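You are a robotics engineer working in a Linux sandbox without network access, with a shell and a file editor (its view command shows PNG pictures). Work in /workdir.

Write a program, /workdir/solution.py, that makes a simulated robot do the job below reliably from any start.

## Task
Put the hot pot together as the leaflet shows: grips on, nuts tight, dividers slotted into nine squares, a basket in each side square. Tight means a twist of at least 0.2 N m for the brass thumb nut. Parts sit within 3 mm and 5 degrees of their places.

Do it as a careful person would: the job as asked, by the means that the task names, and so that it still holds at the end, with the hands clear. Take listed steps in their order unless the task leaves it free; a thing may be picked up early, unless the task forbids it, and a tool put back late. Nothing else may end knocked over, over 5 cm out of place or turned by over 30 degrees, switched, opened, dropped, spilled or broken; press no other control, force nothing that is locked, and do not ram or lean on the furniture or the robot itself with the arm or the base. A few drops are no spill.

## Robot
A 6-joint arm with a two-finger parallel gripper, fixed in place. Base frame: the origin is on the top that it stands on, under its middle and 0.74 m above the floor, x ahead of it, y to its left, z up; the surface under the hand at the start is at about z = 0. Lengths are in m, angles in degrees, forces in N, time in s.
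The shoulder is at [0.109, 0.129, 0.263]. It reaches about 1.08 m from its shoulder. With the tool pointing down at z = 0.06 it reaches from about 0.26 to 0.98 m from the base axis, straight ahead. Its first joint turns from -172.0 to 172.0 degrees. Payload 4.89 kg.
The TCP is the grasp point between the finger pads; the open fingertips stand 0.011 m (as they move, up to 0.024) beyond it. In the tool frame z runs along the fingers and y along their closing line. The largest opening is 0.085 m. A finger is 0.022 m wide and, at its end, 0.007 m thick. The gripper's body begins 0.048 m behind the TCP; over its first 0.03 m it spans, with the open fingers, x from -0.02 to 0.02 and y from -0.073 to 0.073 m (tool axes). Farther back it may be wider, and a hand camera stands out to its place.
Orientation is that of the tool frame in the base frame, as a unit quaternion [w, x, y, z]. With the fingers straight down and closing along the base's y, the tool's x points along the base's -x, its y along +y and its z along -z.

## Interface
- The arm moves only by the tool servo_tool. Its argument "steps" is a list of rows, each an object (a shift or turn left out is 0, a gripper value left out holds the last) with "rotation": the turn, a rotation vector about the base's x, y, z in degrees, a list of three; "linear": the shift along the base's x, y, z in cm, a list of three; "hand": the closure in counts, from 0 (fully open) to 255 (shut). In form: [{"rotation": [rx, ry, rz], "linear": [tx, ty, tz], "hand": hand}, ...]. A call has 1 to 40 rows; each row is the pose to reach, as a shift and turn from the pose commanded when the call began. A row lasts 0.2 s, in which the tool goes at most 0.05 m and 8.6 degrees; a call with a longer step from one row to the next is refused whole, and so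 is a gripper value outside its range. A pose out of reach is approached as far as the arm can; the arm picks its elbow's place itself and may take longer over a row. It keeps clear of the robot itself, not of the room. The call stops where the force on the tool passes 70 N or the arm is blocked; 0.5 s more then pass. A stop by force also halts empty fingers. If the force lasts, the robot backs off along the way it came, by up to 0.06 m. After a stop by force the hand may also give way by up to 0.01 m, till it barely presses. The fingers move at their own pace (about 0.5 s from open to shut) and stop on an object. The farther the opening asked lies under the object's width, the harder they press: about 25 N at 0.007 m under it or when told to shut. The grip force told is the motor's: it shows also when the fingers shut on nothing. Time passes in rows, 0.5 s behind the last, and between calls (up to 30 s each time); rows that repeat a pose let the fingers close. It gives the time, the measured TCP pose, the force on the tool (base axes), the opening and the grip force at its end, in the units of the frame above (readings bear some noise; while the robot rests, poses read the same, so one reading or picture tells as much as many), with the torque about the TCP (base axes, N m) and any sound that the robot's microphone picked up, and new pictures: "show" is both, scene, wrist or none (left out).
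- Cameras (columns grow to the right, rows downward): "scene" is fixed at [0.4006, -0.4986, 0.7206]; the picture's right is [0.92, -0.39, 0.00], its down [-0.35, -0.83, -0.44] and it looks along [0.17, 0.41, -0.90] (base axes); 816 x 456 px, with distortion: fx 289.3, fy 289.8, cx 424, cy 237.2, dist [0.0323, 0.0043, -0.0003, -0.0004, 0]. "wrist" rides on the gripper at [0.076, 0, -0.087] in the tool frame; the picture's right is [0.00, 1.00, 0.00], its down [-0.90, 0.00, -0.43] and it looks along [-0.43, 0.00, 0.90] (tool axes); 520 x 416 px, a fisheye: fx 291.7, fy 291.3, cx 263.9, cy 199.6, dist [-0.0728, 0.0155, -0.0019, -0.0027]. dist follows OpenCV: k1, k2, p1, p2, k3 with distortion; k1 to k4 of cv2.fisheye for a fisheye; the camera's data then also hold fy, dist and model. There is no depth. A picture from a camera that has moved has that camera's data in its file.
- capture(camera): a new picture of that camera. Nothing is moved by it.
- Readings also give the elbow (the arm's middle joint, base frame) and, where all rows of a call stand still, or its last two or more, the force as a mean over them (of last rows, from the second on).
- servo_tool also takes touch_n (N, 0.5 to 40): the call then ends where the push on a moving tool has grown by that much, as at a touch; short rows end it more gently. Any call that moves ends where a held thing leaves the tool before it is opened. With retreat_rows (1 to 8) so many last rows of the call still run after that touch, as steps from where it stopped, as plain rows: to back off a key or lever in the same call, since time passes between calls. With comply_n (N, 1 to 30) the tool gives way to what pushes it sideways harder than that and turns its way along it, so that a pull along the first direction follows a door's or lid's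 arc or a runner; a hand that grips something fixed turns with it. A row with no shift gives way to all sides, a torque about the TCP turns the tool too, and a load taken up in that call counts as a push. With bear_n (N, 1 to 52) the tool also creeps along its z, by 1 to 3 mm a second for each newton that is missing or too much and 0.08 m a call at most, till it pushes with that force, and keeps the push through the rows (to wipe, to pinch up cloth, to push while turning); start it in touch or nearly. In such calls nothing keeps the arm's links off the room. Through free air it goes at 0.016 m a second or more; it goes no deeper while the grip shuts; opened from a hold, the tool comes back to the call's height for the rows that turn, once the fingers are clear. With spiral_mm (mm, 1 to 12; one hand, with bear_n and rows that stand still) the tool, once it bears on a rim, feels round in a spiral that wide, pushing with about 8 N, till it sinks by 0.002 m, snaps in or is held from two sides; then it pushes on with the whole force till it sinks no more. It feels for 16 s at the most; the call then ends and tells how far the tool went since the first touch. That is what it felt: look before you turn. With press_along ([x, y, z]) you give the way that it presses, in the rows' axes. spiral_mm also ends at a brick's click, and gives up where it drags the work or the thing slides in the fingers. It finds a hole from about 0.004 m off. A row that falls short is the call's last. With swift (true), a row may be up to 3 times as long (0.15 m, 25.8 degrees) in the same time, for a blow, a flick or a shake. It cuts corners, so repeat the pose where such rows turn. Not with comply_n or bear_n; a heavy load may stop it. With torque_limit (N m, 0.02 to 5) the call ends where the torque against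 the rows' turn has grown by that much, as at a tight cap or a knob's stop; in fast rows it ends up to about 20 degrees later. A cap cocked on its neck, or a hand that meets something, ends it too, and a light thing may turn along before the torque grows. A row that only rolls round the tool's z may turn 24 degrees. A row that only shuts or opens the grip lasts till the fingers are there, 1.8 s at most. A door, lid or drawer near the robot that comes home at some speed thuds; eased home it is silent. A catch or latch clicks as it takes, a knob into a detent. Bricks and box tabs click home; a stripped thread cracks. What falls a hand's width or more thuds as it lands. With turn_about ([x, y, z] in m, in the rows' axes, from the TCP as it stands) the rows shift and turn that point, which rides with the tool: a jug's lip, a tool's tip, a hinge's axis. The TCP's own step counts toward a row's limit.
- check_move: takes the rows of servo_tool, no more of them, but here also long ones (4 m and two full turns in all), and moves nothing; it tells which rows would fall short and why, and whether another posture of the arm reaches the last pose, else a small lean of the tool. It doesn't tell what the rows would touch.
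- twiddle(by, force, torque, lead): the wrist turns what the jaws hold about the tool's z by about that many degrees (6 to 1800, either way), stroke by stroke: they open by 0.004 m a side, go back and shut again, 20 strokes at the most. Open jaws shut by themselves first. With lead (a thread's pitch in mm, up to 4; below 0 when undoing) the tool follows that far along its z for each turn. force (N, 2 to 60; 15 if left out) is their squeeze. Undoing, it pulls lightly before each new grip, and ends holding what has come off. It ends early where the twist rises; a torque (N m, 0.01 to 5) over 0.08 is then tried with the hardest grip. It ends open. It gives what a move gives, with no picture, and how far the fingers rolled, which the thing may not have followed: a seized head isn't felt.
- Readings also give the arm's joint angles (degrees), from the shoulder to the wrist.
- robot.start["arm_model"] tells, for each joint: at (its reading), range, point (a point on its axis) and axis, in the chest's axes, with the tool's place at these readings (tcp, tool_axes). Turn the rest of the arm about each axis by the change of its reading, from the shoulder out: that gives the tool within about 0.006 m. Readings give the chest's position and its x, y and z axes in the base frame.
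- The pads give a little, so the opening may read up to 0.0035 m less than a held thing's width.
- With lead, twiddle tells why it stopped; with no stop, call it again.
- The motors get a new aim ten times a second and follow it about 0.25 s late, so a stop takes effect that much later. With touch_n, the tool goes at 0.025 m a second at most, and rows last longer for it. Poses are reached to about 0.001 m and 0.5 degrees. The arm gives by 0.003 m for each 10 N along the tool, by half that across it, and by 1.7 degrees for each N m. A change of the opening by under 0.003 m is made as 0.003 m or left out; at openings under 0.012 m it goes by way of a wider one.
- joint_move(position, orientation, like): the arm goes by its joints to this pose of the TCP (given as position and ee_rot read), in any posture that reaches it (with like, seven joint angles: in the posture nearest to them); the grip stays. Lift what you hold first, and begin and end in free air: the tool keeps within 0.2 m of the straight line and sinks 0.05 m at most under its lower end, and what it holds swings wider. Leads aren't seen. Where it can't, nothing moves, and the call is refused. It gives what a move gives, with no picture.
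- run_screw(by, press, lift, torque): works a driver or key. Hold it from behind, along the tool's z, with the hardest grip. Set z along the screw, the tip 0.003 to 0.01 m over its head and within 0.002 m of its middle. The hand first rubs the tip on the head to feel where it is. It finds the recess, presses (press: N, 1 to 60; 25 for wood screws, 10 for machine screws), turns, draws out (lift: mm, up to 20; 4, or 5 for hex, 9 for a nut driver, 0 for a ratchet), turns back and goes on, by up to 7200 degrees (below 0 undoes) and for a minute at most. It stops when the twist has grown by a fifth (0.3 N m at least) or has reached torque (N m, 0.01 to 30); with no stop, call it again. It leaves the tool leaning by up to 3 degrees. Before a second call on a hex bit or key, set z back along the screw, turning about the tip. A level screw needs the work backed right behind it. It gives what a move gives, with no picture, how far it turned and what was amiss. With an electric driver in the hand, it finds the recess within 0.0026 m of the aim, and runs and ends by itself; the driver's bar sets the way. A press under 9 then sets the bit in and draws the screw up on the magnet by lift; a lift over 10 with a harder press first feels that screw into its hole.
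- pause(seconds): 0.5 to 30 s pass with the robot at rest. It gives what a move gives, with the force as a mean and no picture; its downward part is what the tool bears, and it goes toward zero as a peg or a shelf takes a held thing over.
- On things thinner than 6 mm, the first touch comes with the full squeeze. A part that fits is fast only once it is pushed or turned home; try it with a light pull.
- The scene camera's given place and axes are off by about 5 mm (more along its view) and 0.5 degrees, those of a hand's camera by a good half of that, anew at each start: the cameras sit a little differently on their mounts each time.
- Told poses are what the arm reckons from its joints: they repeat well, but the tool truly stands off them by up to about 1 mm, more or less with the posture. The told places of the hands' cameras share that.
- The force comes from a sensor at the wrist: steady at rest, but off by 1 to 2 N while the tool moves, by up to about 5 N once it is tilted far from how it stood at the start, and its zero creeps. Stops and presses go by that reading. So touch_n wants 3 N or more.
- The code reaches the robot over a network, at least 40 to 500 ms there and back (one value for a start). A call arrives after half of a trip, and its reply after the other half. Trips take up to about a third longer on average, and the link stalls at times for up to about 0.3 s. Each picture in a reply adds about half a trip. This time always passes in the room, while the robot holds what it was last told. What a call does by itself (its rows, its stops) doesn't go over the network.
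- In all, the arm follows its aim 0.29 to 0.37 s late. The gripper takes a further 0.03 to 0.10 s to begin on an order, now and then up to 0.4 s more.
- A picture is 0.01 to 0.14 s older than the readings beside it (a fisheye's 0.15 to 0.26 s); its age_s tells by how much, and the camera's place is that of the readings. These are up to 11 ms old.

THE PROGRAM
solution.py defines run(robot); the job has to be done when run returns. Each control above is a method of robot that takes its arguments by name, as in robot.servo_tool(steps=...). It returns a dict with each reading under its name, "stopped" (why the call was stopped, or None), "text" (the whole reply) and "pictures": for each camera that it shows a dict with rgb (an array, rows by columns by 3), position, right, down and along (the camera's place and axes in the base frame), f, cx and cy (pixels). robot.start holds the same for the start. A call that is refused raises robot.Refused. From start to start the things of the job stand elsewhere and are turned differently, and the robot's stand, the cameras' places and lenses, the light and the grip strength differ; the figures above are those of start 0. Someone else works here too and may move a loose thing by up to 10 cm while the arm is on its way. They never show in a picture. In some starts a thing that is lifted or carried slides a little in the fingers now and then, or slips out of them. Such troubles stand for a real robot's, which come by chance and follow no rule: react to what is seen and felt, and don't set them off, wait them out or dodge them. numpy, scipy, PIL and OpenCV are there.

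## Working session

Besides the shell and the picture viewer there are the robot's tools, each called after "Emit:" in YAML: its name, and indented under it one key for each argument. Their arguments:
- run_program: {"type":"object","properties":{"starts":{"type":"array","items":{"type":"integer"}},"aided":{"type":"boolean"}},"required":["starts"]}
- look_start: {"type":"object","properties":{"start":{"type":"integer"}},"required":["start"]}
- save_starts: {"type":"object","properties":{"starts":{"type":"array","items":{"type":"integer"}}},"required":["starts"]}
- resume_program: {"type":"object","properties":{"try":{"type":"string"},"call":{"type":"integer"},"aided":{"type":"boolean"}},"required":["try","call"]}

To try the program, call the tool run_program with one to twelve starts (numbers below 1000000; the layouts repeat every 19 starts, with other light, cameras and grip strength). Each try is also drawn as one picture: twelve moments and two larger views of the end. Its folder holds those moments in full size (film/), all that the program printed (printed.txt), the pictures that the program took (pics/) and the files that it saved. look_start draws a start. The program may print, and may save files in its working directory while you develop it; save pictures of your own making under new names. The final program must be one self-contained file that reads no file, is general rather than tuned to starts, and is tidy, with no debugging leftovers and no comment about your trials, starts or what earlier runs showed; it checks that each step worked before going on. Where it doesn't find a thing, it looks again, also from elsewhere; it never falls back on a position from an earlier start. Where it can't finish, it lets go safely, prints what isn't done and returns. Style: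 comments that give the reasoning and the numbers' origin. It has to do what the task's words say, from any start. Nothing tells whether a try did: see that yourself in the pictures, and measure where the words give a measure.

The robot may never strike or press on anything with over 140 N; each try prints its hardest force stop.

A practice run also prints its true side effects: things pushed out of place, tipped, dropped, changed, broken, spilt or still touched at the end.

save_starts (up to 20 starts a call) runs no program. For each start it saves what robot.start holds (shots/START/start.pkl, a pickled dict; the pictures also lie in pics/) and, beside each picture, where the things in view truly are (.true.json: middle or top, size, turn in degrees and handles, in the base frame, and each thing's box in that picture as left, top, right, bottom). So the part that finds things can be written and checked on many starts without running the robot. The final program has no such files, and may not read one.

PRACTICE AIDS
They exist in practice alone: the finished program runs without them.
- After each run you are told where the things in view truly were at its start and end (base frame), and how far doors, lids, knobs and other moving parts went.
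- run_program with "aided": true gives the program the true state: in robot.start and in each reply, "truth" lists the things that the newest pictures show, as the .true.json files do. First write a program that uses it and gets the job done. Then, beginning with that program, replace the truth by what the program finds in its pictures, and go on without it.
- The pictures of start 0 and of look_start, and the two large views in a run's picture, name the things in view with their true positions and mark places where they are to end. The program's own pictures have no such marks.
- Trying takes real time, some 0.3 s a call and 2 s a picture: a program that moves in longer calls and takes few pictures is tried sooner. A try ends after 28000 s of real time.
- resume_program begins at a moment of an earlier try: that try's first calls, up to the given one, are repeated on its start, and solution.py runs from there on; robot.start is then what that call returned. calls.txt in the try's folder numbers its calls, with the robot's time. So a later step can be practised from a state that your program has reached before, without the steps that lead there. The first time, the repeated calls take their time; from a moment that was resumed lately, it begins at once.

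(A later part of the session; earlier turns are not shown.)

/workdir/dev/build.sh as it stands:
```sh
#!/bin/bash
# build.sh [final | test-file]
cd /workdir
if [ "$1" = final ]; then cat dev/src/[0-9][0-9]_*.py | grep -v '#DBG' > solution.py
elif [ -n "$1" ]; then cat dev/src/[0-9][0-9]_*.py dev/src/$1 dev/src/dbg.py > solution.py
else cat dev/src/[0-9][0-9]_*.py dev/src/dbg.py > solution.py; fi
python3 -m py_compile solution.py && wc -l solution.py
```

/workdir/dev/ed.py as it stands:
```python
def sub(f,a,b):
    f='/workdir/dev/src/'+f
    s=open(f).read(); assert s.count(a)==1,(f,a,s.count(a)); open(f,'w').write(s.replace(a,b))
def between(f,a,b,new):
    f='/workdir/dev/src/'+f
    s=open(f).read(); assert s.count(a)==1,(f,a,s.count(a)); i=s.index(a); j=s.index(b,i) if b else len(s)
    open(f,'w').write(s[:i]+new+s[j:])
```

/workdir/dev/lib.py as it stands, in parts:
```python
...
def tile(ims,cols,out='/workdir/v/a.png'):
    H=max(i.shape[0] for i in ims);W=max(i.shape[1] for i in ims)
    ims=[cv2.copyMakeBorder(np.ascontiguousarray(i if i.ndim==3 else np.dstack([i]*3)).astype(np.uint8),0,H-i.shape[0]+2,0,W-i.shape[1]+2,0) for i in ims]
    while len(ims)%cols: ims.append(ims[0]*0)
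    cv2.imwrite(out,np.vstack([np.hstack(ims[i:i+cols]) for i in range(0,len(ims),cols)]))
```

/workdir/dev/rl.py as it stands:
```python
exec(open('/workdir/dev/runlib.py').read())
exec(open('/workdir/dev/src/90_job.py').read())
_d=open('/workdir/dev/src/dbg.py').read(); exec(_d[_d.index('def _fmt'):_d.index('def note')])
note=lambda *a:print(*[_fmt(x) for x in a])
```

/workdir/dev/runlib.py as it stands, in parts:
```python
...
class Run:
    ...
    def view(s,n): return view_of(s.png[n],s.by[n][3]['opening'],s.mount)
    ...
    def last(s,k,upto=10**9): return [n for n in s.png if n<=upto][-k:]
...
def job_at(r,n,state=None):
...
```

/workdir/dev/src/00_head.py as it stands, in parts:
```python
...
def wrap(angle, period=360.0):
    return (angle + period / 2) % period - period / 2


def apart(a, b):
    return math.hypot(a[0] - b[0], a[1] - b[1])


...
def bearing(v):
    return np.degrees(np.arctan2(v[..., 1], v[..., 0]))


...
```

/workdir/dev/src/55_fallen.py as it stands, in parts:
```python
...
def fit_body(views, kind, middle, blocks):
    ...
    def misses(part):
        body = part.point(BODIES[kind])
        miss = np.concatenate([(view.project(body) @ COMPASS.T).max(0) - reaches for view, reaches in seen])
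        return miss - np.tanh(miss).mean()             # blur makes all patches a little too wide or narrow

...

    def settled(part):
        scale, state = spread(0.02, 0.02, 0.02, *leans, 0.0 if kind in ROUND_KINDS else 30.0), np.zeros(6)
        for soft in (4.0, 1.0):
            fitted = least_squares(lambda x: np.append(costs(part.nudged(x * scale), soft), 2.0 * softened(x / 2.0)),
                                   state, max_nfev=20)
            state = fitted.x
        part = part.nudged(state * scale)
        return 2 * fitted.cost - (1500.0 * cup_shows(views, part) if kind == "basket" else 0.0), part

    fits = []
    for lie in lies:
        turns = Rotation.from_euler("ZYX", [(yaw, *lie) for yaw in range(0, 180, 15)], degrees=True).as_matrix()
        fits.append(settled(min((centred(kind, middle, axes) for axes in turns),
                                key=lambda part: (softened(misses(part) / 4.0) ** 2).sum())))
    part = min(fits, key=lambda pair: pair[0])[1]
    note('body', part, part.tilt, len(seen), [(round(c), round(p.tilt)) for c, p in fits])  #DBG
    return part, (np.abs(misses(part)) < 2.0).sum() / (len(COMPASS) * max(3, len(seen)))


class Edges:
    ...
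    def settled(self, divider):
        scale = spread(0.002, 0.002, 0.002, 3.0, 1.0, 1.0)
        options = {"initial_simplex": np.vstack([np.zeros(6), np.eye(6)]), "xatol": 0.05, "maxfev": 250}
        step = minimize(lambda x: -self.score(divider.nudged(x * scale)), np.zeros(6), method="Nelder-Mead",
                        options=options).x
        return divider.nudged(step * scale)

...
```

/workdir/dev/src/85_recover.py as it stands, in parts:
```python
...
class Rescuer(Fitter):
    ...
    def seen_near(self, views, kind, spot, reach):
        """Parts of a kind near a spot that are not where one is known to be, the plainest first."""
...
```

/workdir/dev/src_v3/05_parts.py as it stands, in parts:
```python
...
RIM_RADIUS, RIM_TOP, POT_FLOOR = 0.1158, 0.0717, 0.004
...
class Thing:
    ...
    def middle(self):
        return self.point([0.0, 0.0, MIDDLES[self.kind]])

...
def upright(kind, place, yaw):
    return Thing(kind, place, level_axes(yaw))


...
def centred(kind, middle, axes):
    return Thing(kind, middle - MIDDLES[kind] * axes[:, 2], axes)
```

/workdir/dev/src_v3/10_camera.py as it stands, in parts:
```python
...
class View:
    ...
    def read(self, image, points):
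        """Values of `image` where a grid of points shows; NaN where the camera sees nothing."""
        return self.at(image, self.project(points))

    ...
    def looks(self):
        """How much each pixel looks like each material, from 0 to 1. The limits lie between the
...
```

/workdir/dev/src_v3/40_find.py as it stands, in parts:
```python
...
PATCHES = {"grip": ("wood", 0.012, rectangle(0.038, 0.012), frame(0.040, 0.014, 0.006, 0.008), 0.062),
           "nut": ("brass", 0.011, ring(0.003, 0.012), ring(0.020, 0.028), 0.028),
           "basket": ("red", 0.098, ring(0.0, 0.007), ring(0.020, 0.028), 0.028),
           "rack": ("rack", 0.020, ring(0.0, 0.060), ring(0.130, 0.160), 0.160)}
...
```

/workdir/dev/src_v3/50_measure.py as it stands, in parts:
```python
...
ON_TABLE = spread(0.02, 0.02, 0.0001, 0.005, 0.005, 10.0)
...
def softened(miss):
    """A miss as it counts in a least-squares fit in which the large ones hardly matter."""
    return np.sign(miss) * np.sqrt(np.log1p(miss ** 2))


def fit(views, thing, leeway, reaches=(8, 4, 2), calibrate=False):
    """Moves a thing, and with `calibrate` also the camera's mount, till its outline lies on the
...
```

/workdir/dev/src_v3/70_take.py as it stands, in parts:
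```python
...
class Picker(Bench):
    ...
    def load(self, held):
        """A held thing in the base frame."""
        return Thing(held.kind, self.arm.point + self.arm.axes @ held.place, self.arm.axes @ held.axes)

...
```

View /workdir/v/a.png

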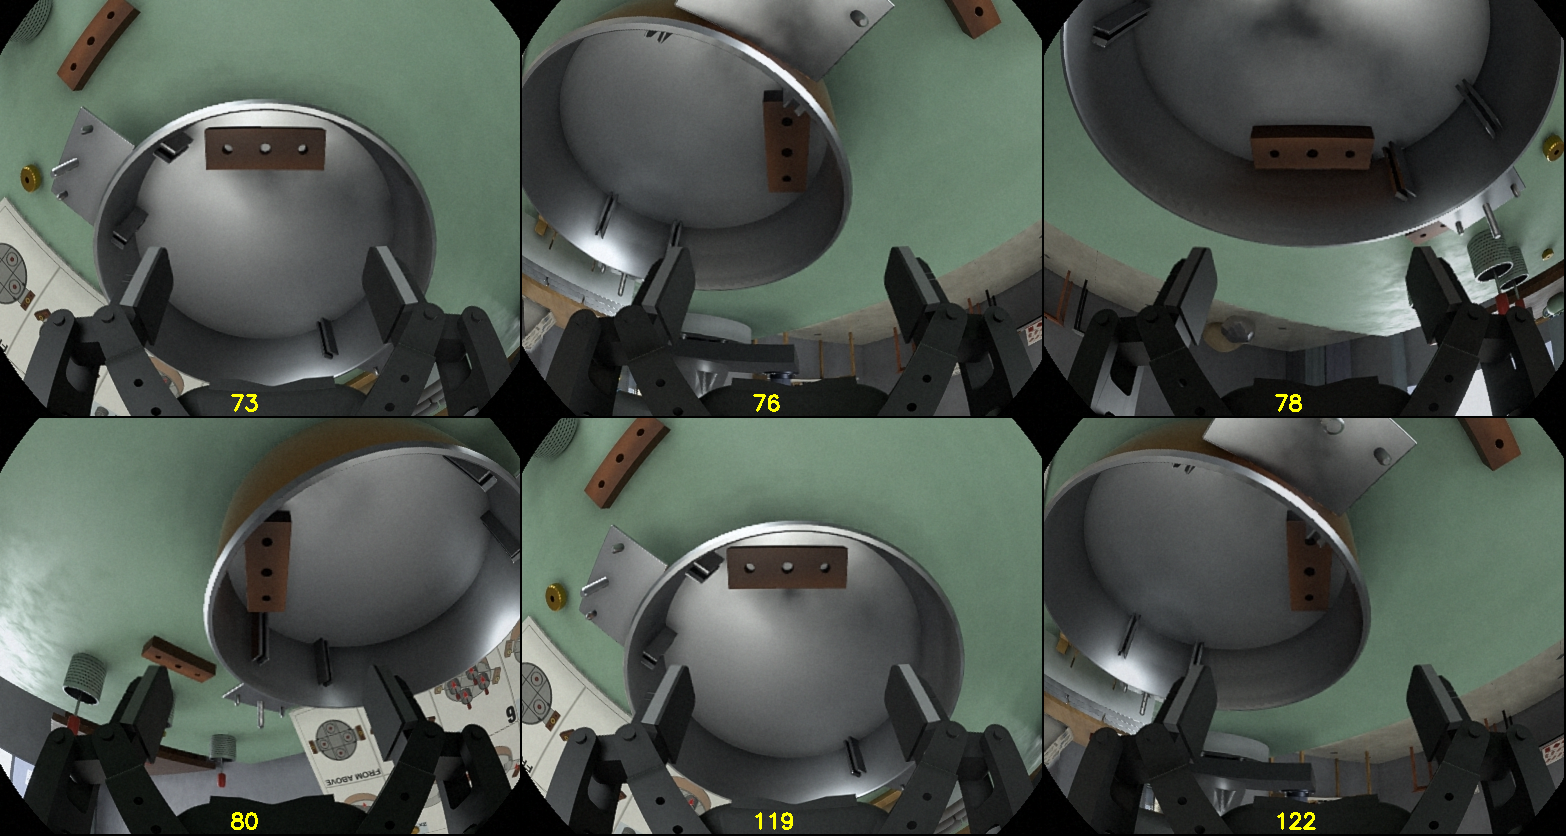

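```bash
cd /workdir/dev; grep -n -A4 "^def softened" src/*.py | head; cat t_fallen.py | head -40; grep -h "located grip\|located nut" ../runs/0[4-6]*/log.txt | awk '{print $4,$NF}' | sed 's/\[.* / /' | awk '{t=$2; d=t%90; if(d>45)d=90-d; if(d>4) print}' | wc -l;  grep "located grip\|located nut" ../runs/0[3-6]*/log.txt | awk '{t=$NF; d=t%90; if(d>45)d=90-d; if(d>4) print}' | grep -v 069_start47 | cut -c9-140; grep -c "located grip\|located nut" ../runs/0[3-6]*/log.txt | awk -F: '{s+=$2} END{print s}'
```

```text
src/50_measure.py:129:def softened(miss):
src/50_measure.py-130-    """A miss as it counts in a least-squares fit in which the large ones hardly matter."""
src/50_measure.py-131-    return np.sign(miss) * np.sqrt(np.log1p(miss ** 2))
src/50_measure.py-132-
src/50_measure.py-133-
exec(open('/workdir/dev/drops.py').read().split("if __name__")[0])
def note(*a): NOTES.append(a)
NOTES=[]
def world(d):
    r=d['run']; T={}
    for n in r.png:
        if n<=max(d['ns']):
            for t in r.by[n][3].get('truth',[]):
                if t['name'] in('hot pot','divider rack'): T[t['name']]=t
    L=open(f'/workdir/runs/{r.run}/log.txt').read()
    x,y,_,yaw=map(float,re.search(r'calib pot\[([-\d.]+),([-\d.]+),([-\d.]+) yaw ([-\d.]+)',L).groups())
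    pot=upright('pot',[x/1e3,y/1e3,0],yaw); t=T['divider rack']; rack=upright('rack',t['centre'][:2]+[0],t['yaw']+90)
    known={k:[] for k in NAME}
    for n in d['ns']:
        for t in r.by[n][3]['truth']:
            for k,name in NAME.items():
                if t['name']==name and t['centre']!=d['true']['centre'] and apart(t['centre'],d['true']['centre'])>0.004 and min(t['tilt'],180-t['tilt'])<7 and not any(apart(t['centre'],o.place)<0.004 for o in known[k]):
                    known[k].append(upright(k,t['centre'][:2]+[t['foot_top_z'][0]],t['yaw']))
    blocks=details_of(pot)+details_of(rack)+[b for k in known for o in known[k] for b in blocks_of(o)]
    return pot,rack,known,blocks
def draw(r,n,part,h=110):
    v=r.view(n); im=cv2.imread(r.png[n]); im=cv2.copyMakeBorder(im,300,300,300,300,0)
    pts=part.point(np.vstack([DIVIDER_RIM[0],[[s*SLOT_X,0,0.064] for s in(1,-1)]])) if part.kind=='divider' else part.skin
    for u in v.project(pts): cv2.circle(im,tuple((u+300).round().astype(int)),1,(0,255,255),-1)
    u=(v.project(part.middle)+300).astype(int).clip(h,700)
    return cv2.resize(im[u[1]-h:u[1]+h,u[0]-h:u[0]+h],(220,220))
if __name__=='__main__':
    D=drops(sys.argv[1]); ims=[]
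    for i,d in enumerate(D):
        if d['kind'] not in sys.argv[2:] or not d['true']: continue
        r=d['run']; views=[r.view(n) for n in d['ns']]; pot,rack,known,blocks=world(d); t0=time.time(); NOTES.clear(); kind=d['kind']; t=d['true']
        if kind=='divider':
            part,q=fit_plate(views,d['stop'],0.25,known[kind],blocks); c=part.middle
            print(i,((c-t['centre'])*1e3).round(0),'tilt',round(part.tilt),t['tilt'],'q',round(q,2),np.round(NOTES[-1][3],2),np.round(NOTES[-1][5:],2),round(time.time()-t0,1))
            ims+=[draw(r,n,part) for n in d['ns']]
        else:
            views=[v.without([o.point(BODIES[kind]) for o in known[kind]]) for v in views]
            C=crossings(views,kind,d['stop'],0.3,blocks)[:3]
            F=[(fit_body(views,kind,p,blocks),NOTES[-1] if NOTES else None) for p in C]; F.sort(key=lambda f:-f[0][1]+(9 if f[0][0] is None or apart(f[0][0].middle,t['centre'])>0.06 else 0))
            if not F or F[0][0][0] is None: print(i,kind,'none'); continue
19
042_start1/log.txt:[320 821.0] located nut[502.9,-475.0,15.0 yaw -29.92 tilt -3.6,2.7] 175.5
042_start8/log.txt:[245 617.2] located nut[504.8,111.1,7.5 yaw -250.58 tilt -2.8,44.7] 51.46
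042_start8/log.txt:[284 733.6] located nut[518.4,113.4,18.8 yaw -90.59 tilt 0.3,-46.3] 126.1
043_start1/log.txt:[71 177.6] located grip[373.7,-431.8,64.1 yaw -189.59 tilt -2.7,24.2] 25.11
043_start1/log.txt:[152 379.9] located nut[240.0,-634.4,0.3 yaw 0.06 tilt 1.7,4.1] 4.435
043_start1/log.txt:[263 649.4] located nut[524.8,-740.4,15.3 yaw -90.06 tilt -1.1,-6.1] 173.8
043_start4/log.txt:[70 168.6] located grip[319.7,-374.3,62.9 yaw -2.47 tilt 0.8,-31.2] 33.01
043_start8/log.txt:[296 742.5] located nut[756.4,-134.3,16.9 yaw -179.90 tilt 2.6,-4.5] 174.8
176
```

```bash
cd /workdir/dev; cat > /tmp/e.py <<'EOF'
from ed import sub
f='55_fallen.py'
sub(f,"    def settled(part):\n","    def settled(part, leans):\n")
sub(f,"""        fits.append(settled(min((centred(kind, middle, axes) for axes in turns),
                                key=lambda part: (softened(misses(part) / 4.0) ** 2).sum())))
""","""        start = min((centred(kind, middle, axes) for axes in turns),
                    key=lambda part: (softened(misses(part) / 4.0) ** 2).sum())
        fits += [settled(start, leans), settled(start, (0.0, 0.0))]
""")
EOF
PYTHONPATH=. python3 /tmp/e.py; ./build.sh t13.py; sed -n 1,25p lib.py; cat > /tmp/a.py <<'EOF'
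exec(open('rl.py').read())
r=Run('069_start47')
for n in (80,122,170,184,215,638,680,723,831,875):
    j,part=job_at(r,n); views=[r.view(k) for k in r.last(4,n)]
    print(n); j.stray=None; j.seen_near(views,'grip',part.middle,0.02)
EOF
python3 /tmp/a.py | cut -c1-230
```

```text
2809 solution.py
import glob,json,pickle,os,re,time,sys
for f in sorted(glob.glob('/workdir/dev/src/[0-8][0-9]_*.py')): exec(compile(open(f).read(),f,'exec'))
np.set_printoptions(precision=4,suppress=True,linewidth=200)
def pic_of(png):
    d=json.load(open(png[:-4]+'.json')); d['rgb']=cv2.imread(png)[:,:,::-1].copy(); return d
def view_of(png,opening=0.085,mount=np.zeros(6)): return View(pic_of(png),opening,mount)
def pics(run,cam='wrist'): return sorted(glob.glob(f'/workdir/runs/{run}/pics/*_{cam}.png'),key=lambda p:int(os.path.basename(p).split('_')[0]))
def truth(start):
    out={}
    for f in glob.glob(f'/workdir/shots/{start%19}/pics/*.true.json'):
        for t in json.load(open(f))['things']:
            l=out.setdefault(t['name'],[])
            if not any(np.hypot(t['centre'][0]-u[0],t['centre'][1]-u[1])<0.01 for u in l): l.append([*t['centre'],t['yaw'],t['tilt']])
    return out
def tile(ims,cols,out='/workdir/v/a.png'):
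    H=max(i.shape[0] for i in ims);W=max(i.shape[1] for i in ims)
    ims=[cv2.copyMakeBorder(np.ascontiguousarray(i if i.ndim==3 else np.dstack([i]*3)).astype(np.uint8),0,H-i.shape[0]+2,0,W-i.shape[1]+2,0) for i in ims]
    while len(ims)%cols: ims.append(ims[0]*0)
    cv2.imwrite(out,np.vstack([np.hstack(ims[i:i+cols]) for i in range(0,len(ims),cols)]))
80
body grip[528.6,-232.7,12.1 yaw -5.42 tilt 11.4,-1.2] 11.55 4 ((309 12) (317 0) (349 119) (446 90) (325 19) (403 40) (326 19) (387 40))
body grip[526.2,-251.9,100.3 yaw 8.89 tilt -52.8,9.3] 69.4 3 ((323 48) (385 0) (345 88) (355 90) (273 69) (350 40) (286 68) (344 40))
near ((grip[528.6,-232.7,12.1 yaw -5.42 tilt 11.4,-1.2] 0.4219) (grip[526.2,-251.9,100.3 yaw 8.89 tilt -52.8,9.3] 0.2083))
122
body grip[534.8,-232.8,11.0 yaw -2.32 tilt 10.1,-0.0] 10.2 4 ((289 10) (304 0) (330 123) (417 90) (302 20) (362 40) (301 20) (344 40))
near ((grip[534.8,-232.8,11.0 yaw -2.32 tilt 10.1,-0.0] 0.4531))
170
body grip[534.5,-234.2,11.5 yaw -4.51 tilt 10.8,0.1] 10.85 4 ((291 11) (317 0) (333 129) (405 90) (297 22) (359 40) (297 22) (333 40))
near ((grip[534.5,-234.2,11.5 yaw -4.51 tilt 10.8,0.1] 0.4375))
184
body grip[534.3,-234.2,10.7 yaw -3.88 tilt 9.9,0.0] 9.903 4 ((312 10) (336 0) (331 120) (366 90) (335 22) (385 40) (334 22) (370 40))
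body grip[537.5,-232.1,142.3 yaw -7.18 tilt -17.4,54.6] 90.45 3 ((394 5) (409 0) (392 90) (398 90) (418 53) (432 40) (414 35) (409 40))
near ((grip[534.3,-234.2,10.7 yaw -3.88 tilt 9.9,0.0] 0.4375) (grip[537.5,-232.1,142.3 yaw -7.18 tilt -17.4,54.6] 0.2083))
215
body grip[534.4,-234.4,11.4 yaw -4.48 tilt 11.0,-0.1] 11.06 4 ((306 11) (311 0) (331 126) (421 90) (310 22) (374 40) (310 22) (356 40))
near ((grip[534.4,-234.4,11.4 yaw -4.48 tilt 11.0,-0.1] 0.4219))
638
body grip[536.0,-232.9,18.3 yaw -2.74 tilt 19.3,-3.0] 19.96 4 ((290 20) (315 0) (320 127) (409 90) (290 20) (356 40) (290 20) (338 40))
body grip[534.3,-253.0,102.5 yaw -192.05 tilt 53.0,-6.2] 68.59 3 ((290 69) (388 0) (295 95) (308 90) (292 51) (349 40) (287 69) (350 40))
near ((grip[536.0,-232.9,18.3 yaw -2.74 tilt 19.3,-3.0] 0.4531) (grip[534.3,-253.0,102.5 yaw -192.05 tilt 53.0,-6.2] 0.2083))
680
body grip[535.2,-233.4,19.9 yaw -3.66 tilt 22.6,-0.4] 23.21 4 ((322 15) (339 0) (321 124) (388 90) (317 23) (365 40) (316 23) (355 40))
near ((grip[535.2,-233.4,19.9 yaw -3.66 tilt 22.6,-0.4] 0.4062))
723
body grip[538.2,-233.1,19.4 yaw -0.54 tilt 21.8,-0.4] 22.38 4 ((300 22) (315 0) (324 116) (407 90) (300 22) (345 40) (298 22) (331 40))
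near ((grip[538.2,-233.1,19.4 yaw -0.54 tilt 21.8,-0.4] 0.4531))
831
body grip[539.8,-234.1,18.9 yaw 0.57 tilt 21.4,-0.0] 21.89 4 ((309 22) (371 0) (321 118) (400 90) (335 22) (357 40) (308 22) (346 40))
near ((grip[539.8,-234.1,18.9 yaw 0.57 tilt 21.4,-0.0] 0.4219))
875
body grip[541.3,-236.0,20.0 yaw 1.21 tilt 22.1,-1.8] 22.8 4 ((292 23) (319 0) (309 116) (383 90) (341 34) (373 40) (291 23) (343 40))
near ((grip[541.3,-236.0,20.0 yaw 1.21 tilt 22.1,-1.8] 0.4531))
```

```bash
cd /workdir/dev; cat src/50_measure.py | sed -n 1,165p; sed -n '/def looks/,/^    def [a-z]/p' src/10_camera.py; cat > /tmp/a.py <<'EOF'
exec(open('rl.py').read())
r=Run('069_start47'); ims=[]
for n in r.last(4,80):
    v=r.view(n); ims.append(np.clip(v.looks[PATCHES['grip'][0]]*255,0,255))
tile(ims,4)
EOF
python3 /tmp/a.py
```

```text
# ---------------------------------------------------------------------------------- measuring

def circle(radius, count, middle_x=0.0):
    """Points on a level circle, and the outward direction at each."""
    out = heading(np.arange(count) * 360.0 / count)
    return out * radius + [middle_x, 0.0, 0.0], out


def sides(start, end, outward, count):
    """Points on a level line and on its mirror image through the origin."""
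    points, out = np.linspace([*start, 0.0], [*end, 0.0], count), np.tile([*outward, 0.0], (count, 1))
    return np.vstack([points, -points]), np.vstack([out, -out])


def silhouette(eye, curve, low, high, rounding=0.0):
    """The outline of an upright prism with rounded edges: its lower edge where a side faces the
    eye, else its upper one. Rows of (point, direction along the edge, direction outward)."""
    points, out = curve
    facing = ((eye - points) * out).sum(1) > 0
    core = points - rounding * out + np.where(facing, low + rounding, high - rounding)[:, None] * UP
    along = np.cross(UP, out)
    normal = unit(np.cross(along, core - eye))
    normal *= np.sign((normal * out).sum(1))[:, None]
    return np.stack([core + rounding * normal, along, normal], 1)


def hole(eye, radius, middle_x, top):
    points, out = circle(radius, 16, middle_x)
    return silhouette(eye, (points, -out), top, top)


def pot_outline(eye, grips):
    """The rim where the table shows behind it, what is bare of the lugs, and the ends of the grips
    on them. The first grip goes on the lug at +x."""
    def covered(rows):
        x = rows[:, 0, 0]
        return (np.abs(x) > STUD_X - GRIP_HALF[1] - 0.002) & np.where(x > 0, grips > 0, grips > 1)

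    def flanks(start, end, half_width, count):
        return [sides((start, y), (end, y), (0, np.sign(y)), count) for y in (half_width, -half_width)]

    points, out = circle(RIM_RADIUS, 180)
    clear = (out @ eye < RIM_RADIUS - 0.016) & (np.abs(points[:, 1]) > LUG_HALF_WIDTH)
    rim = silhouette(eye, (points[clear], out[clear]), 0.0, RIM_TOP, 0.0064)
    curves = [*flanks(0.121, 0.157, LUG_HALF_WIDTH, 28), sides((LUG_END, -0.029), (LUG_END, 0.029), (1, 0), 24)]
    lugs = np.vstack([silhouette(eye, curve, LUG_TOP - 0.003, LUG_TOP) for curve in curves])
    ends = np.vstack([silhouette(eye, curve, LUG_TOP, LUG_TOP + GRIP_HEIGHT)
                      for curve in flanks(STUD_X - 0.01, STUD_X + 0.01, GRIP_HALF[0], 6)])
    return np.vstack([rim, lugs[~covered(lugs)], ends[covered(ends)]])


def grip_outline(eye):
    x, y = GRIP_HALF
    curves = [sides((0.004 - x, y), (x - 0.004, y), (0, 1), 24), sides((x, 0.003 - y), (x, y - 0.003), (1, 0), 16)]
    return np.vstack([silhouette(eye, curve, 0.0, GRIP_HEIGHT) for curve in curves]
                     + [hole(eye, 0.0032 if k else 0.0036, k * HOLE_PITCH, GRIP_HEIGHT) for k in (-1, 0, 1)])


def nut_outline(eye):
    return np.vstack([silhouette(eye, circle(NUT_RADIUS, 64), NUT_COLLAR, NUT_HEIGHT, 0.001),
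                      hole(eye, 0.003, 0.0, NUT_HEIGHT)])


def knob_outline(eye):
    return silhouette(eye, circle(KNOB_RADIUS, 36), KNOB_FOOT, KNOB_TOP, 0.006)


def basket_outline(eye):
    rim = silhouette(eye, circle(BASKET_RADIUS, 96), BASKET_RIM - 0.0024, BASKET_RIM, 0.0012)
    return np.vstack([knob_outline(eye), rim])


# For each kind: its outline, a mix of red, green and blue that is higher on it than beside it,
# and the least step in that mix that counts as its edge (about a third of the step in good light).
NOT_GREEN = (0.5, -1.0, 0.5)
POT_KINDS = ("pot", "pot with one grip", "pot with two grips")
OUTLINES = {**{kind: (functools.partial(pot_outline, grips=grips), NOT_GREEN, 9.0)
               for grips, kind in enumerate(POT_KINDS)},
            "grip": (grip_outline, (1.0, -1.0, 0.0), 8.0),
            "nut": (nut_outline, (1.0, 0.0, -1.0), 14.0),
            "basket": (basket_outline, (1.0, -1.0, 0.0), 10.0),
            "knob": (knob_outline, (1.0, -1.0, 0.0), 15.0)}

Trace = collections.namedtuple("Trace", "points edges normals weights in_sight")


def trace(view, thing, reach):
    """Looks for the thing's outline within `reach` pixels of where it should show. Returns the
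    outline's points that were found, with their pixels, normals and weights, and how many were in sight."""
    outline, mix, least = OUTLINES[thing.kind]
    points, along, out = np.moveaxis(outline((view.place - thing.place) @ thing.axes), 1, 0)
    pixels = view.project(thing.point(points))
    tangent = unit(view.project(thing.point(points + 1e-4 * along)) - pixels)
    normal = tangent[:, ::-1] * [1, -1]
    normal *= np.sign(((view.project(thing.point(points + 1e-4 * out)) - pixels) * normal).sum(1))[:, None]

    offsets = np.arange(-reach - 4.0, reach + 4.1, 0.5)
    across = pixels[:, None] + normal[:, None] * offsets[:, None]
    image = view.rgb @ np.float32(mix)
    profile = np.mean([view.at(image, across + side * tangent[:, None]) for side in (-1, 0, 1)], axis=0)
    in_sight = np.isfinite(profile[:, np.abs(offsets) < 4.1]).all(1)

    # The edge is the strongest step down; its place follows from the area under that step.
    windows = np.lib.stride_tricks.sliding_window_view(profile, 17, axis=1)
    drop = np.nan_to_num(windows[..., 2:8].mean(-1) - windows[..., 9:15].mean(-1), nan=-1.0)
    best = drop.argmax(1)
    window = windows[np.arange(len(best)), best]
    inside, outside = window[:, 1:4].mean(1), window[:, 13:16].mean(1)
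    step = np.maximum(inside - outside, 1e-6)
    shift = 0.5 * (((window[:, 4:13] - outside[:, None]) / step[:, None]).sum(1) - 4.5)
    found = (step > least) & (np.abs(shift) < 1.0)
    edges = pixels + normal * (offsets[best + 8] + shift)[:, None]
    # Glare on the pot's steel may spread past its edge or drown it, so there an edge counts only half.
    burnt = (view.at(view.burnt, across) > 0).any(1) & (thing.kind in POT_KINDS)
    in_sight &= found | ~burnt
    return Trace(points[found], edges[found], normal[found], 1.0 - 0.5 * burnt[found], in_sight.sum())


def spread(x, y, z, about_x, about_y, about_z):
    """How far a thing may be from where it is thought to be, along and about its own axes."""
    return np.array([x, y, z, *np.radians([about_x, about_y, about_z])])


ON_TABLE = spread(0.02, 0.02, 0.0001, 0.005, 0.005, 10.0)
UNTURNED = spread(0.02, 0.02, 0.0001, 0.005, 0.005, 0.3)
MOUNT = spread(0.003, 0.003, 0.003, 0.3, 0.3, 0.3)     # as the robot's description gives it


def softened(miss):
    """A miss as it counts in a least-squares fit in which the large ones hardly matter."""
    return np.sign(miss) * np.sqrt(np.log1p(miss ** 2))


def fit(views, thing, leeway, reaches=(8, 4, 2), calibrate=False):
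    """Moves a thing, and with `calibrate` also the camera's mount, till its outline lies on the
    edges in the pictures. Returns the thing, the share of the outline that then lies within a
    pixel of an edge, and the mount."""
    scale = np.concatenate([leeway, MOUNT]) if calibrate else leeway
    state = np.zeros(len(scale))
    for reach in reaches:
        traces = [trace(view, thing.moved(state * scale), reach) for view in views]

        def misses(state):
            moved = thing.moved(state * scale)
            for view in views if calibrate else ():
                view.set_mount(state[6:] * MOUNT)
            return np.concatenate([((view.project(moved.point(t.points)) - t.edges) * t.normals).sum(1)
                                   for view, t in zip(views, traces)])

        # The misses are taken as linear, or else a round outline that shows a little too small or too
        # large would turn the thing. Edges are good to half a pixel; those far off are someone else's.
        start, miss, soft = state, misses(state), max(0.5, reach / 5)
        slopes = np.column_stack([misses(start + step) - miss for step in 1e-4 * np.eye(len(state))]) / 1e-4
        weights = np.concatenate([t.weights for t in traces])
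        state = least_squares(lambda x: np.append(weights * softened((miss + slopes @ (x - start)) / soft), x),
                              start, max_nfev=25).x
        share = (np.abs(misses(state)) < 1.0).sum() / max(20, sum(t.in_sight for t in traces))
    return thing.moved(state * scale), share, (state * scale)[6:]


def top_edge(view, divider, along):
    """Colours across a divider's top edge, 5 mm to either side, at these places along it. The
    band lies at the foot of the 3 mm chamfers, where the divider has its full length."""
    x, y = np.meshgrid(along, np.arange(-0.005, 0.0051, 0.0005))
    points = divider.point(np.stack([x, y, np.full_like(x, DIVIDER_HEIGHT - 0.003)], -1))
    def looks(self):
        """How much each pixel looks like each material, from 0 to 1. The limits lie between the
        materials' hues, which hold in shade. As (warm, yellow): table (-0.14, 0.14), steel (0, 0),
        grip (0.31, 0.23), rack (0.18, 0.27), brass (0.18, 0.58), a basket's knob (0.63, 0.18)."""
        r, g, b = np.moveaxis(cv2.GaussianBlur(self.rgb, (3, 3), 0.6) + 4.0, -1, 0)
        warm, yellow = (r - g) / np.maximum(r, g), (g - b) / np.maximum(g, b)
        grey = ramp(warm, -0.09, -0.04) * ramp(warm, 0.16, 0.10) * ramp(np.abs(yellow), 0.17, 0.11)
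        return {"table": ramp(warm, -0.04, -0.09) * ramp(yellow, 0.02, 0.07),
                "steel": grey * ramp(g, 35.0, 50.0),
                "paper": grey * ramp(g, 90.0, 130.0),
                "wood": ramp(warm, 0.14, 0.22) * ramp(np.abs(warm - yellow - 0.08), 0.19, 0.12),
                "rack": (ramp(warm, 0.03, 0.09) * ramp(np.abs(warm - yellow + 0.09), 0.19, 0.12)
                         * ramp(yellow, 0.12, 0.18)),
                "brass": ramp(yellow - warm, 0.20, 0.30) * ramp(warm, -0.06, 0.0),
                "red": ramp(warm - yellow, 0.20, 0.32) * ramp(warm, 0.25, 0.35)}


def ramp(value, zero_at, one_at):
    return np.clip((value - zero_at) / (one_at - zero_at), 0.0, 1.0)
```

View /workdir/v/a.png

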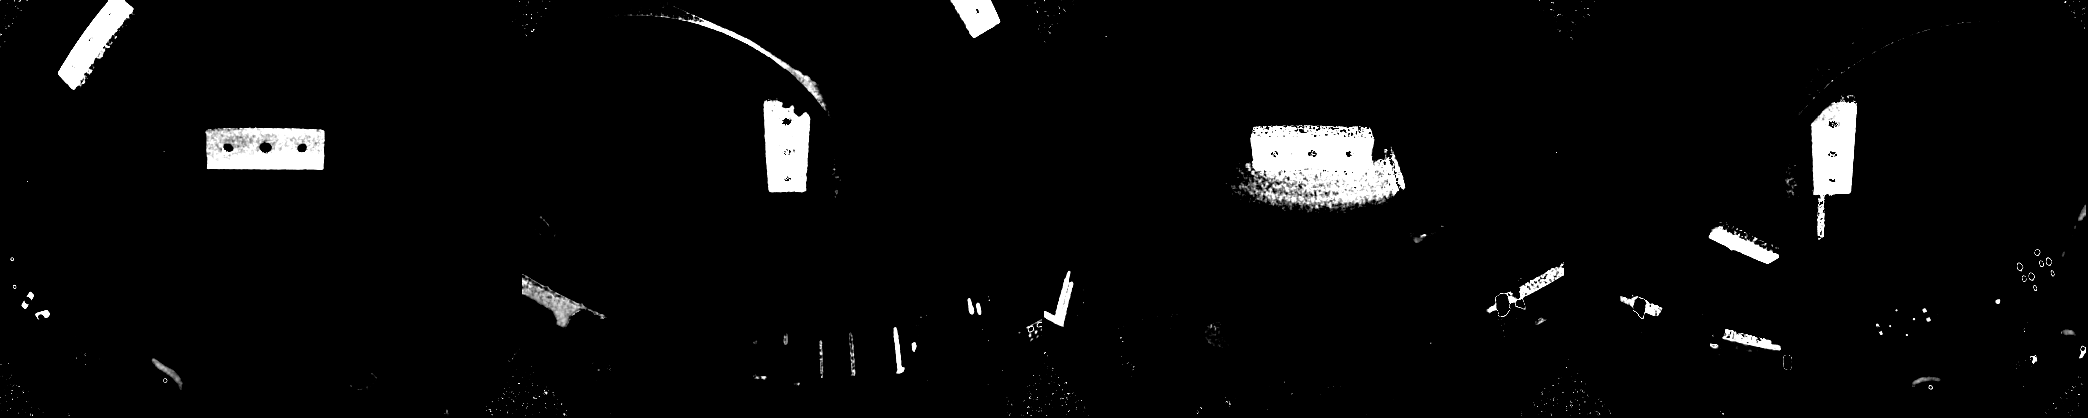

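```bash
cd /workdir/dev; cp src_v3/55_fallen.py /tmp/old55.py; cat > /tmp/e.py <<'EOF'
from ed import sub
f='55_fallen.py'
sub(f,"    def settled(part, leans):\n","    def settled(part):\n")
sub(f,"""        start = min((centred(kind, middle, axes) for axes in turns),
                    key=lambda part: (softened(misses(part) / 4.0) ** 2).sum())
        fits += [settled(start, leans), settled(start, (0.0, 0.0))]
""","""        fits.append(settled(min((centred(kind, middle, axes) for axes in turns),
                                key=lambda part: (softened(misses(part) / 4.0) ** 2).sum())))
""")
EOF
PYTHONPATH=. python3 /tmp/e.py; cat > /tmp/a.py <<'EOF'
exec(open('rl.py').read())
for run in sorted(glob.glob('/workdir/runs/0[4-6]*_start*')):
    if not os.path.exists(run+'/log.txt'): continue
    ns=[int(l.split()[0][1:]) for l in open(run+'/log.txt') if 'located grip' in l]
    ns=[n for n in ns if os.path.exists(f'{run}/state{n}.pkl')]
    if not ns: continue
    try: r=Run(os.path.basename(run))
    except Exception as e: continue
    for n in ns:
        d=pickle.load(open(f'{run}/state{n}.pkl','rb')); part=Thing(*d['part']); pot=Thing(*d['pot'])
        views=[r.view(k) for k in r.last(4,n)]
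        floor=POT_FLOOR if apart(part.middle,pot.place)<RIM_RADIUS else 0
        g,s,_=fit(views,upright('grip',[*part.middle[:2],floor],bearing(part.axes[:,0])),ON_TABLE,(14,6,3))
        print(os.path.basename(run),n,'in' if floor else '  ','z %.0f tilt %.0f'%(part.middle[2]*1e3,part.tilt),'share %.2f'%s,((g.middle-part.middle)*1e3).round(1),'%.1f'%wrap(g.yaw-bearing(part.axes[:,0])))
EOF
python3 /tmp/a.py
```

```text
Traceback (most recent call last):
  File "/tmp/a.py", line 13, in <module>
    g,s,_=fit(views,upright('grip',[*part.middle[:2],floor],bearing(part.axes[:,0])),ON_TABLE,(14,6,3))
          ~~~^^^^^^^^^^^^^^^^^^^^^^^^^^^^^^^^^^^^^^^^^^^^^^^^^^^^^^^^^^^^^^^^^^^^^^^^^^^^^^^^^^^^^^^^^^
  File "/workdir/dev/src/50_measure.py", line 152, in fit
    start, miss, soft = state, misses(state), max(0.5, reach / 5)
                               ~~~~~~^^^^^^^
  File "/workdir/dev/src/50_measure.py", line 147, in misses
    return np.concatenate([((view.project(moved.point(t.points)) - t.edges) * t.normals).sum(1)
           ~~~~~~~~~~~~~~^^^^^^^^^^^^^^^^^^^^^^^^^^^^^^^^^^^^^^^^^^^^^^^^^^^^^^^^^^^^^^^^^^^^^^
ValueError: need at least one array to concatenate
```

```bash
cd /workdir/dev; sed -i 's/        floor=POT_FLOOR if/        if len(views)<3: continue\n        floor=POT_FLOOR if/' /tmp/a.py; python3 /tmp/a.py
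```

```text
061_start104 75    z 7 tilt 0 share 0.89 [ 0.1 -0.1  0.1] 0.2
061_start104 147    z 7 tilt 1 share 0.91 [ 0.2  0.2 -0.1] 0.1
061_start110 68    z 7 tilt 0 share 0.89 [ 0.  -0.  -0.1] 0.4
062_start115 98    z 7 tilt 2 share 0.99 [-0.1  0.1 -0.3] 0.7
062_start119 75    z 6 tilt 0 share 0.98 [ 0.2  0.1 -0.1] 0.4
062_start119 116    z 6 tilt 0 share 0.93 [-0.1  0.1 -0.1] 0.2
062_start126 66    z 7 tilt 1 share 0.87 [ 0.   0.1 -0.2] 0.2
062_start126 109    z 7 tilt 0 share 0.95 [ 0.  -0.1 -0.1] 0.2
069_start12 71 in z 11 tilt 2 share 0.76 [ 0.5  0.3 -0.7] -0.0
069_start12 96 in z 11 tilt 1 share 0.88 [ 0.  -0.  -0.8] 0.0
069_start12 135    z 7 tilt 1 share 0.92 [ 0.1 -0.1 -0.2] 0.2
069_start15 67 in z 11 tilt 0 share 0.83 [ 0.1  0.1 -0.6] -0.3
069_start15 105    z 7 tilt 1 share 0.94 [ 0.  -0.3 -0.1] 0.4
069_start28 79 in z 12 tilt 2 share 0.73 [ 0.  -0.2 -0.8] 0.5
069_start28 105 in z 12 tilt 2 share 0.86 [ 0.1 -0.1 -1. ] 0.3
069_start28 135    z 7 tilt 1 share 0.98 [ 0.   0.  -0.1] 0.2
069_start4 70 in z 11 tilt 1 share 0.81 [-0.1 -0.  -0.3] -0.0
069_start4 106    z 7 tilt 0 share 0.98 [ 0.   0.3 -0. ] 0.0
069_start4 176    z 7 tilt 0 share 0.93 [-0.1  0.  -0. ] 0.3
069_start47 80 in z 19 tilt 12 share 0.82 [-1.3  0.6 -8.2] 1.0
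069_start47 122 in z 18 tilt 10 share 0.79 [-1.2 -0.8 -7.2] -1.0
069_start47 170 in z 18 tilt 11 share 0.79 [-0.6  0.6 -7.6] 1.3
069_start47 184 in z 18 tilt 10 share 0.75 [-0.5  0.5 -6.9] 0.4
069_start47 215 in z 18 tilt 11 share 0.78 [-0.6  0.7 -7.6] 1.1
069_start47 638 in z 25 tilt 20 share 0.81 [ -1.1  -1.1 -14. ] -1.7
069_start47 680 in z 26 tilt 23 share 0.72 [  0.   -1.1 -15.7] -1.4
069_start47 723 in z 26 tilt 22 share 0.77 [ -0.3  -1.1 -15.2] -1.3
069_start47 831 in z 25 tilt 22 share 0.78 [ -0.   -1.4 -14.7] -1.8
069_start47 875 in z 26 tilt 23 share 0.77 [ -0.2  -0.6 -15.7] -1.0
069_start47 981    z 20 tilt 82 share 0.11 [  6.4  -8.  -13.3] -9.5
069_start9 79 in z 12 tilt 2 share 0.72 [ 0.5  0.4 -1.4] 0.1
069_start9 104 in z 11 tilt 1 share 0.82 [-0.   0.1 -0.7] -0.2
069_start9 139    z 7 tilt 0 share 0.96 [-0.1 -0.1  0.1] 0.3
```

```bash
cd /workdir/dev; grep -A40 '^\[1343 .*TROUBLE' ../runs/069_start47/log.txt | cut -c1-220
```

```text
[1343 3887.5] TROUBLE the grip is nowhere to be seen 
[1343 3887.5] == grip True None
[1343 3887.5] == grip False None
[1351 3912.9] pot pot with one grip[535.8,-148.9,0.1 yaw -218.60 tilt 0.0,-0.0] 0.9958 [ 0.0554 -0.0013  0.0994]
[1353 3916.9] spot grip ()
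[1353 3916.9] spot nut ()
[1353 3916.9] spot basket ()
[1353 3916.9] rack rack[340.2,131.5,0.0 yaw 0.00 tilt 0.0,0.0]
[1355 3921.2] spot grip ()
[1355 3921.2] spot nut ()
[1355 3921.2] spot basket ()
[1355 3921.2] rack rack[340.2,131.5,0.0 yaw 0.00 tilt 0.0,0.0]
[1357 3925.6] spot grip ()
[1357 3925.6] spot nut ()
[1357 3925.6] spot basket ()
[1357 3925.6] rack rack[340.2,131.5,0.0 yaw 0.00 tilt 0.0,0.0]
[1359 3929.8] spot grip ()
[1359 3929.8] spot nut ((1 0.754 -0.231 0))
[1359 3929.8] spot basket ((1 0.742 -0.397 0) (1 0.672 -0.477 0) (0.98 0.818 -0.457 0))
[1359 3929.8] rack rack[340.2,131.5,0.0 yaw 0.00 tilt 0.0,0.0]
[1361 3934.1] spot grip ()
[1361 3934.1] spot nut ((1 0.754 -0.232 0))
[1361 3934.1] spot basket ((1 0.74 -0.398 0) (0.97 0.976 -0.35 0) (0.96 0.672 -0.476 0))
[1361 3934.1] rack rack[340.2,131.5,0.0 yaw 0.00 tilt 0.0,0.0]
[1363 3939.8] spot grip ()
[1363 3939.8] spot nut ()
[1363 3939.8] spot basket ()
[1363 3939.8] rack rack[340.2,131.5,0.0 yaw 0.00 tilt 0.0,0.0]
[1365 3946.3] spot grip ()
[1365 3946.3] spot nut ()
[1365 3946.3] spot basket ()
[1365 3946.3] rack rack[340.2,131.5,0.0 yaw 0.00 tilt 0.0,0.0]
[1367 3951.6] spot grip ()
[1367 3951.6] spot nut ()
[1367 3951.6] spot basket ()
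[1367 3951.6] rack rack[340.2,131.5,0.0 yaw 0.00 tilt 0.0,0.0]
[1369 3958.9] spot grip ((0.45 0.925 -0.725 132))
[1369 3958.9] spot nut ((0.99 0.937 -0.477 0))
[1369 3958.9] spot basket ((1 0.673 -0.479 0) (0.99 0.741 -0.403 0) (0.99 0.815 -0.463 0))
[1369 3958.9] rack rack[340.2,131.5,0.0 yaw 0.00 tilt 0.0,0.0]
[1372 3971.3] spot grip ((0.51 1.063 -0.583 12) (0.43 0.895 -0.749 144))
```

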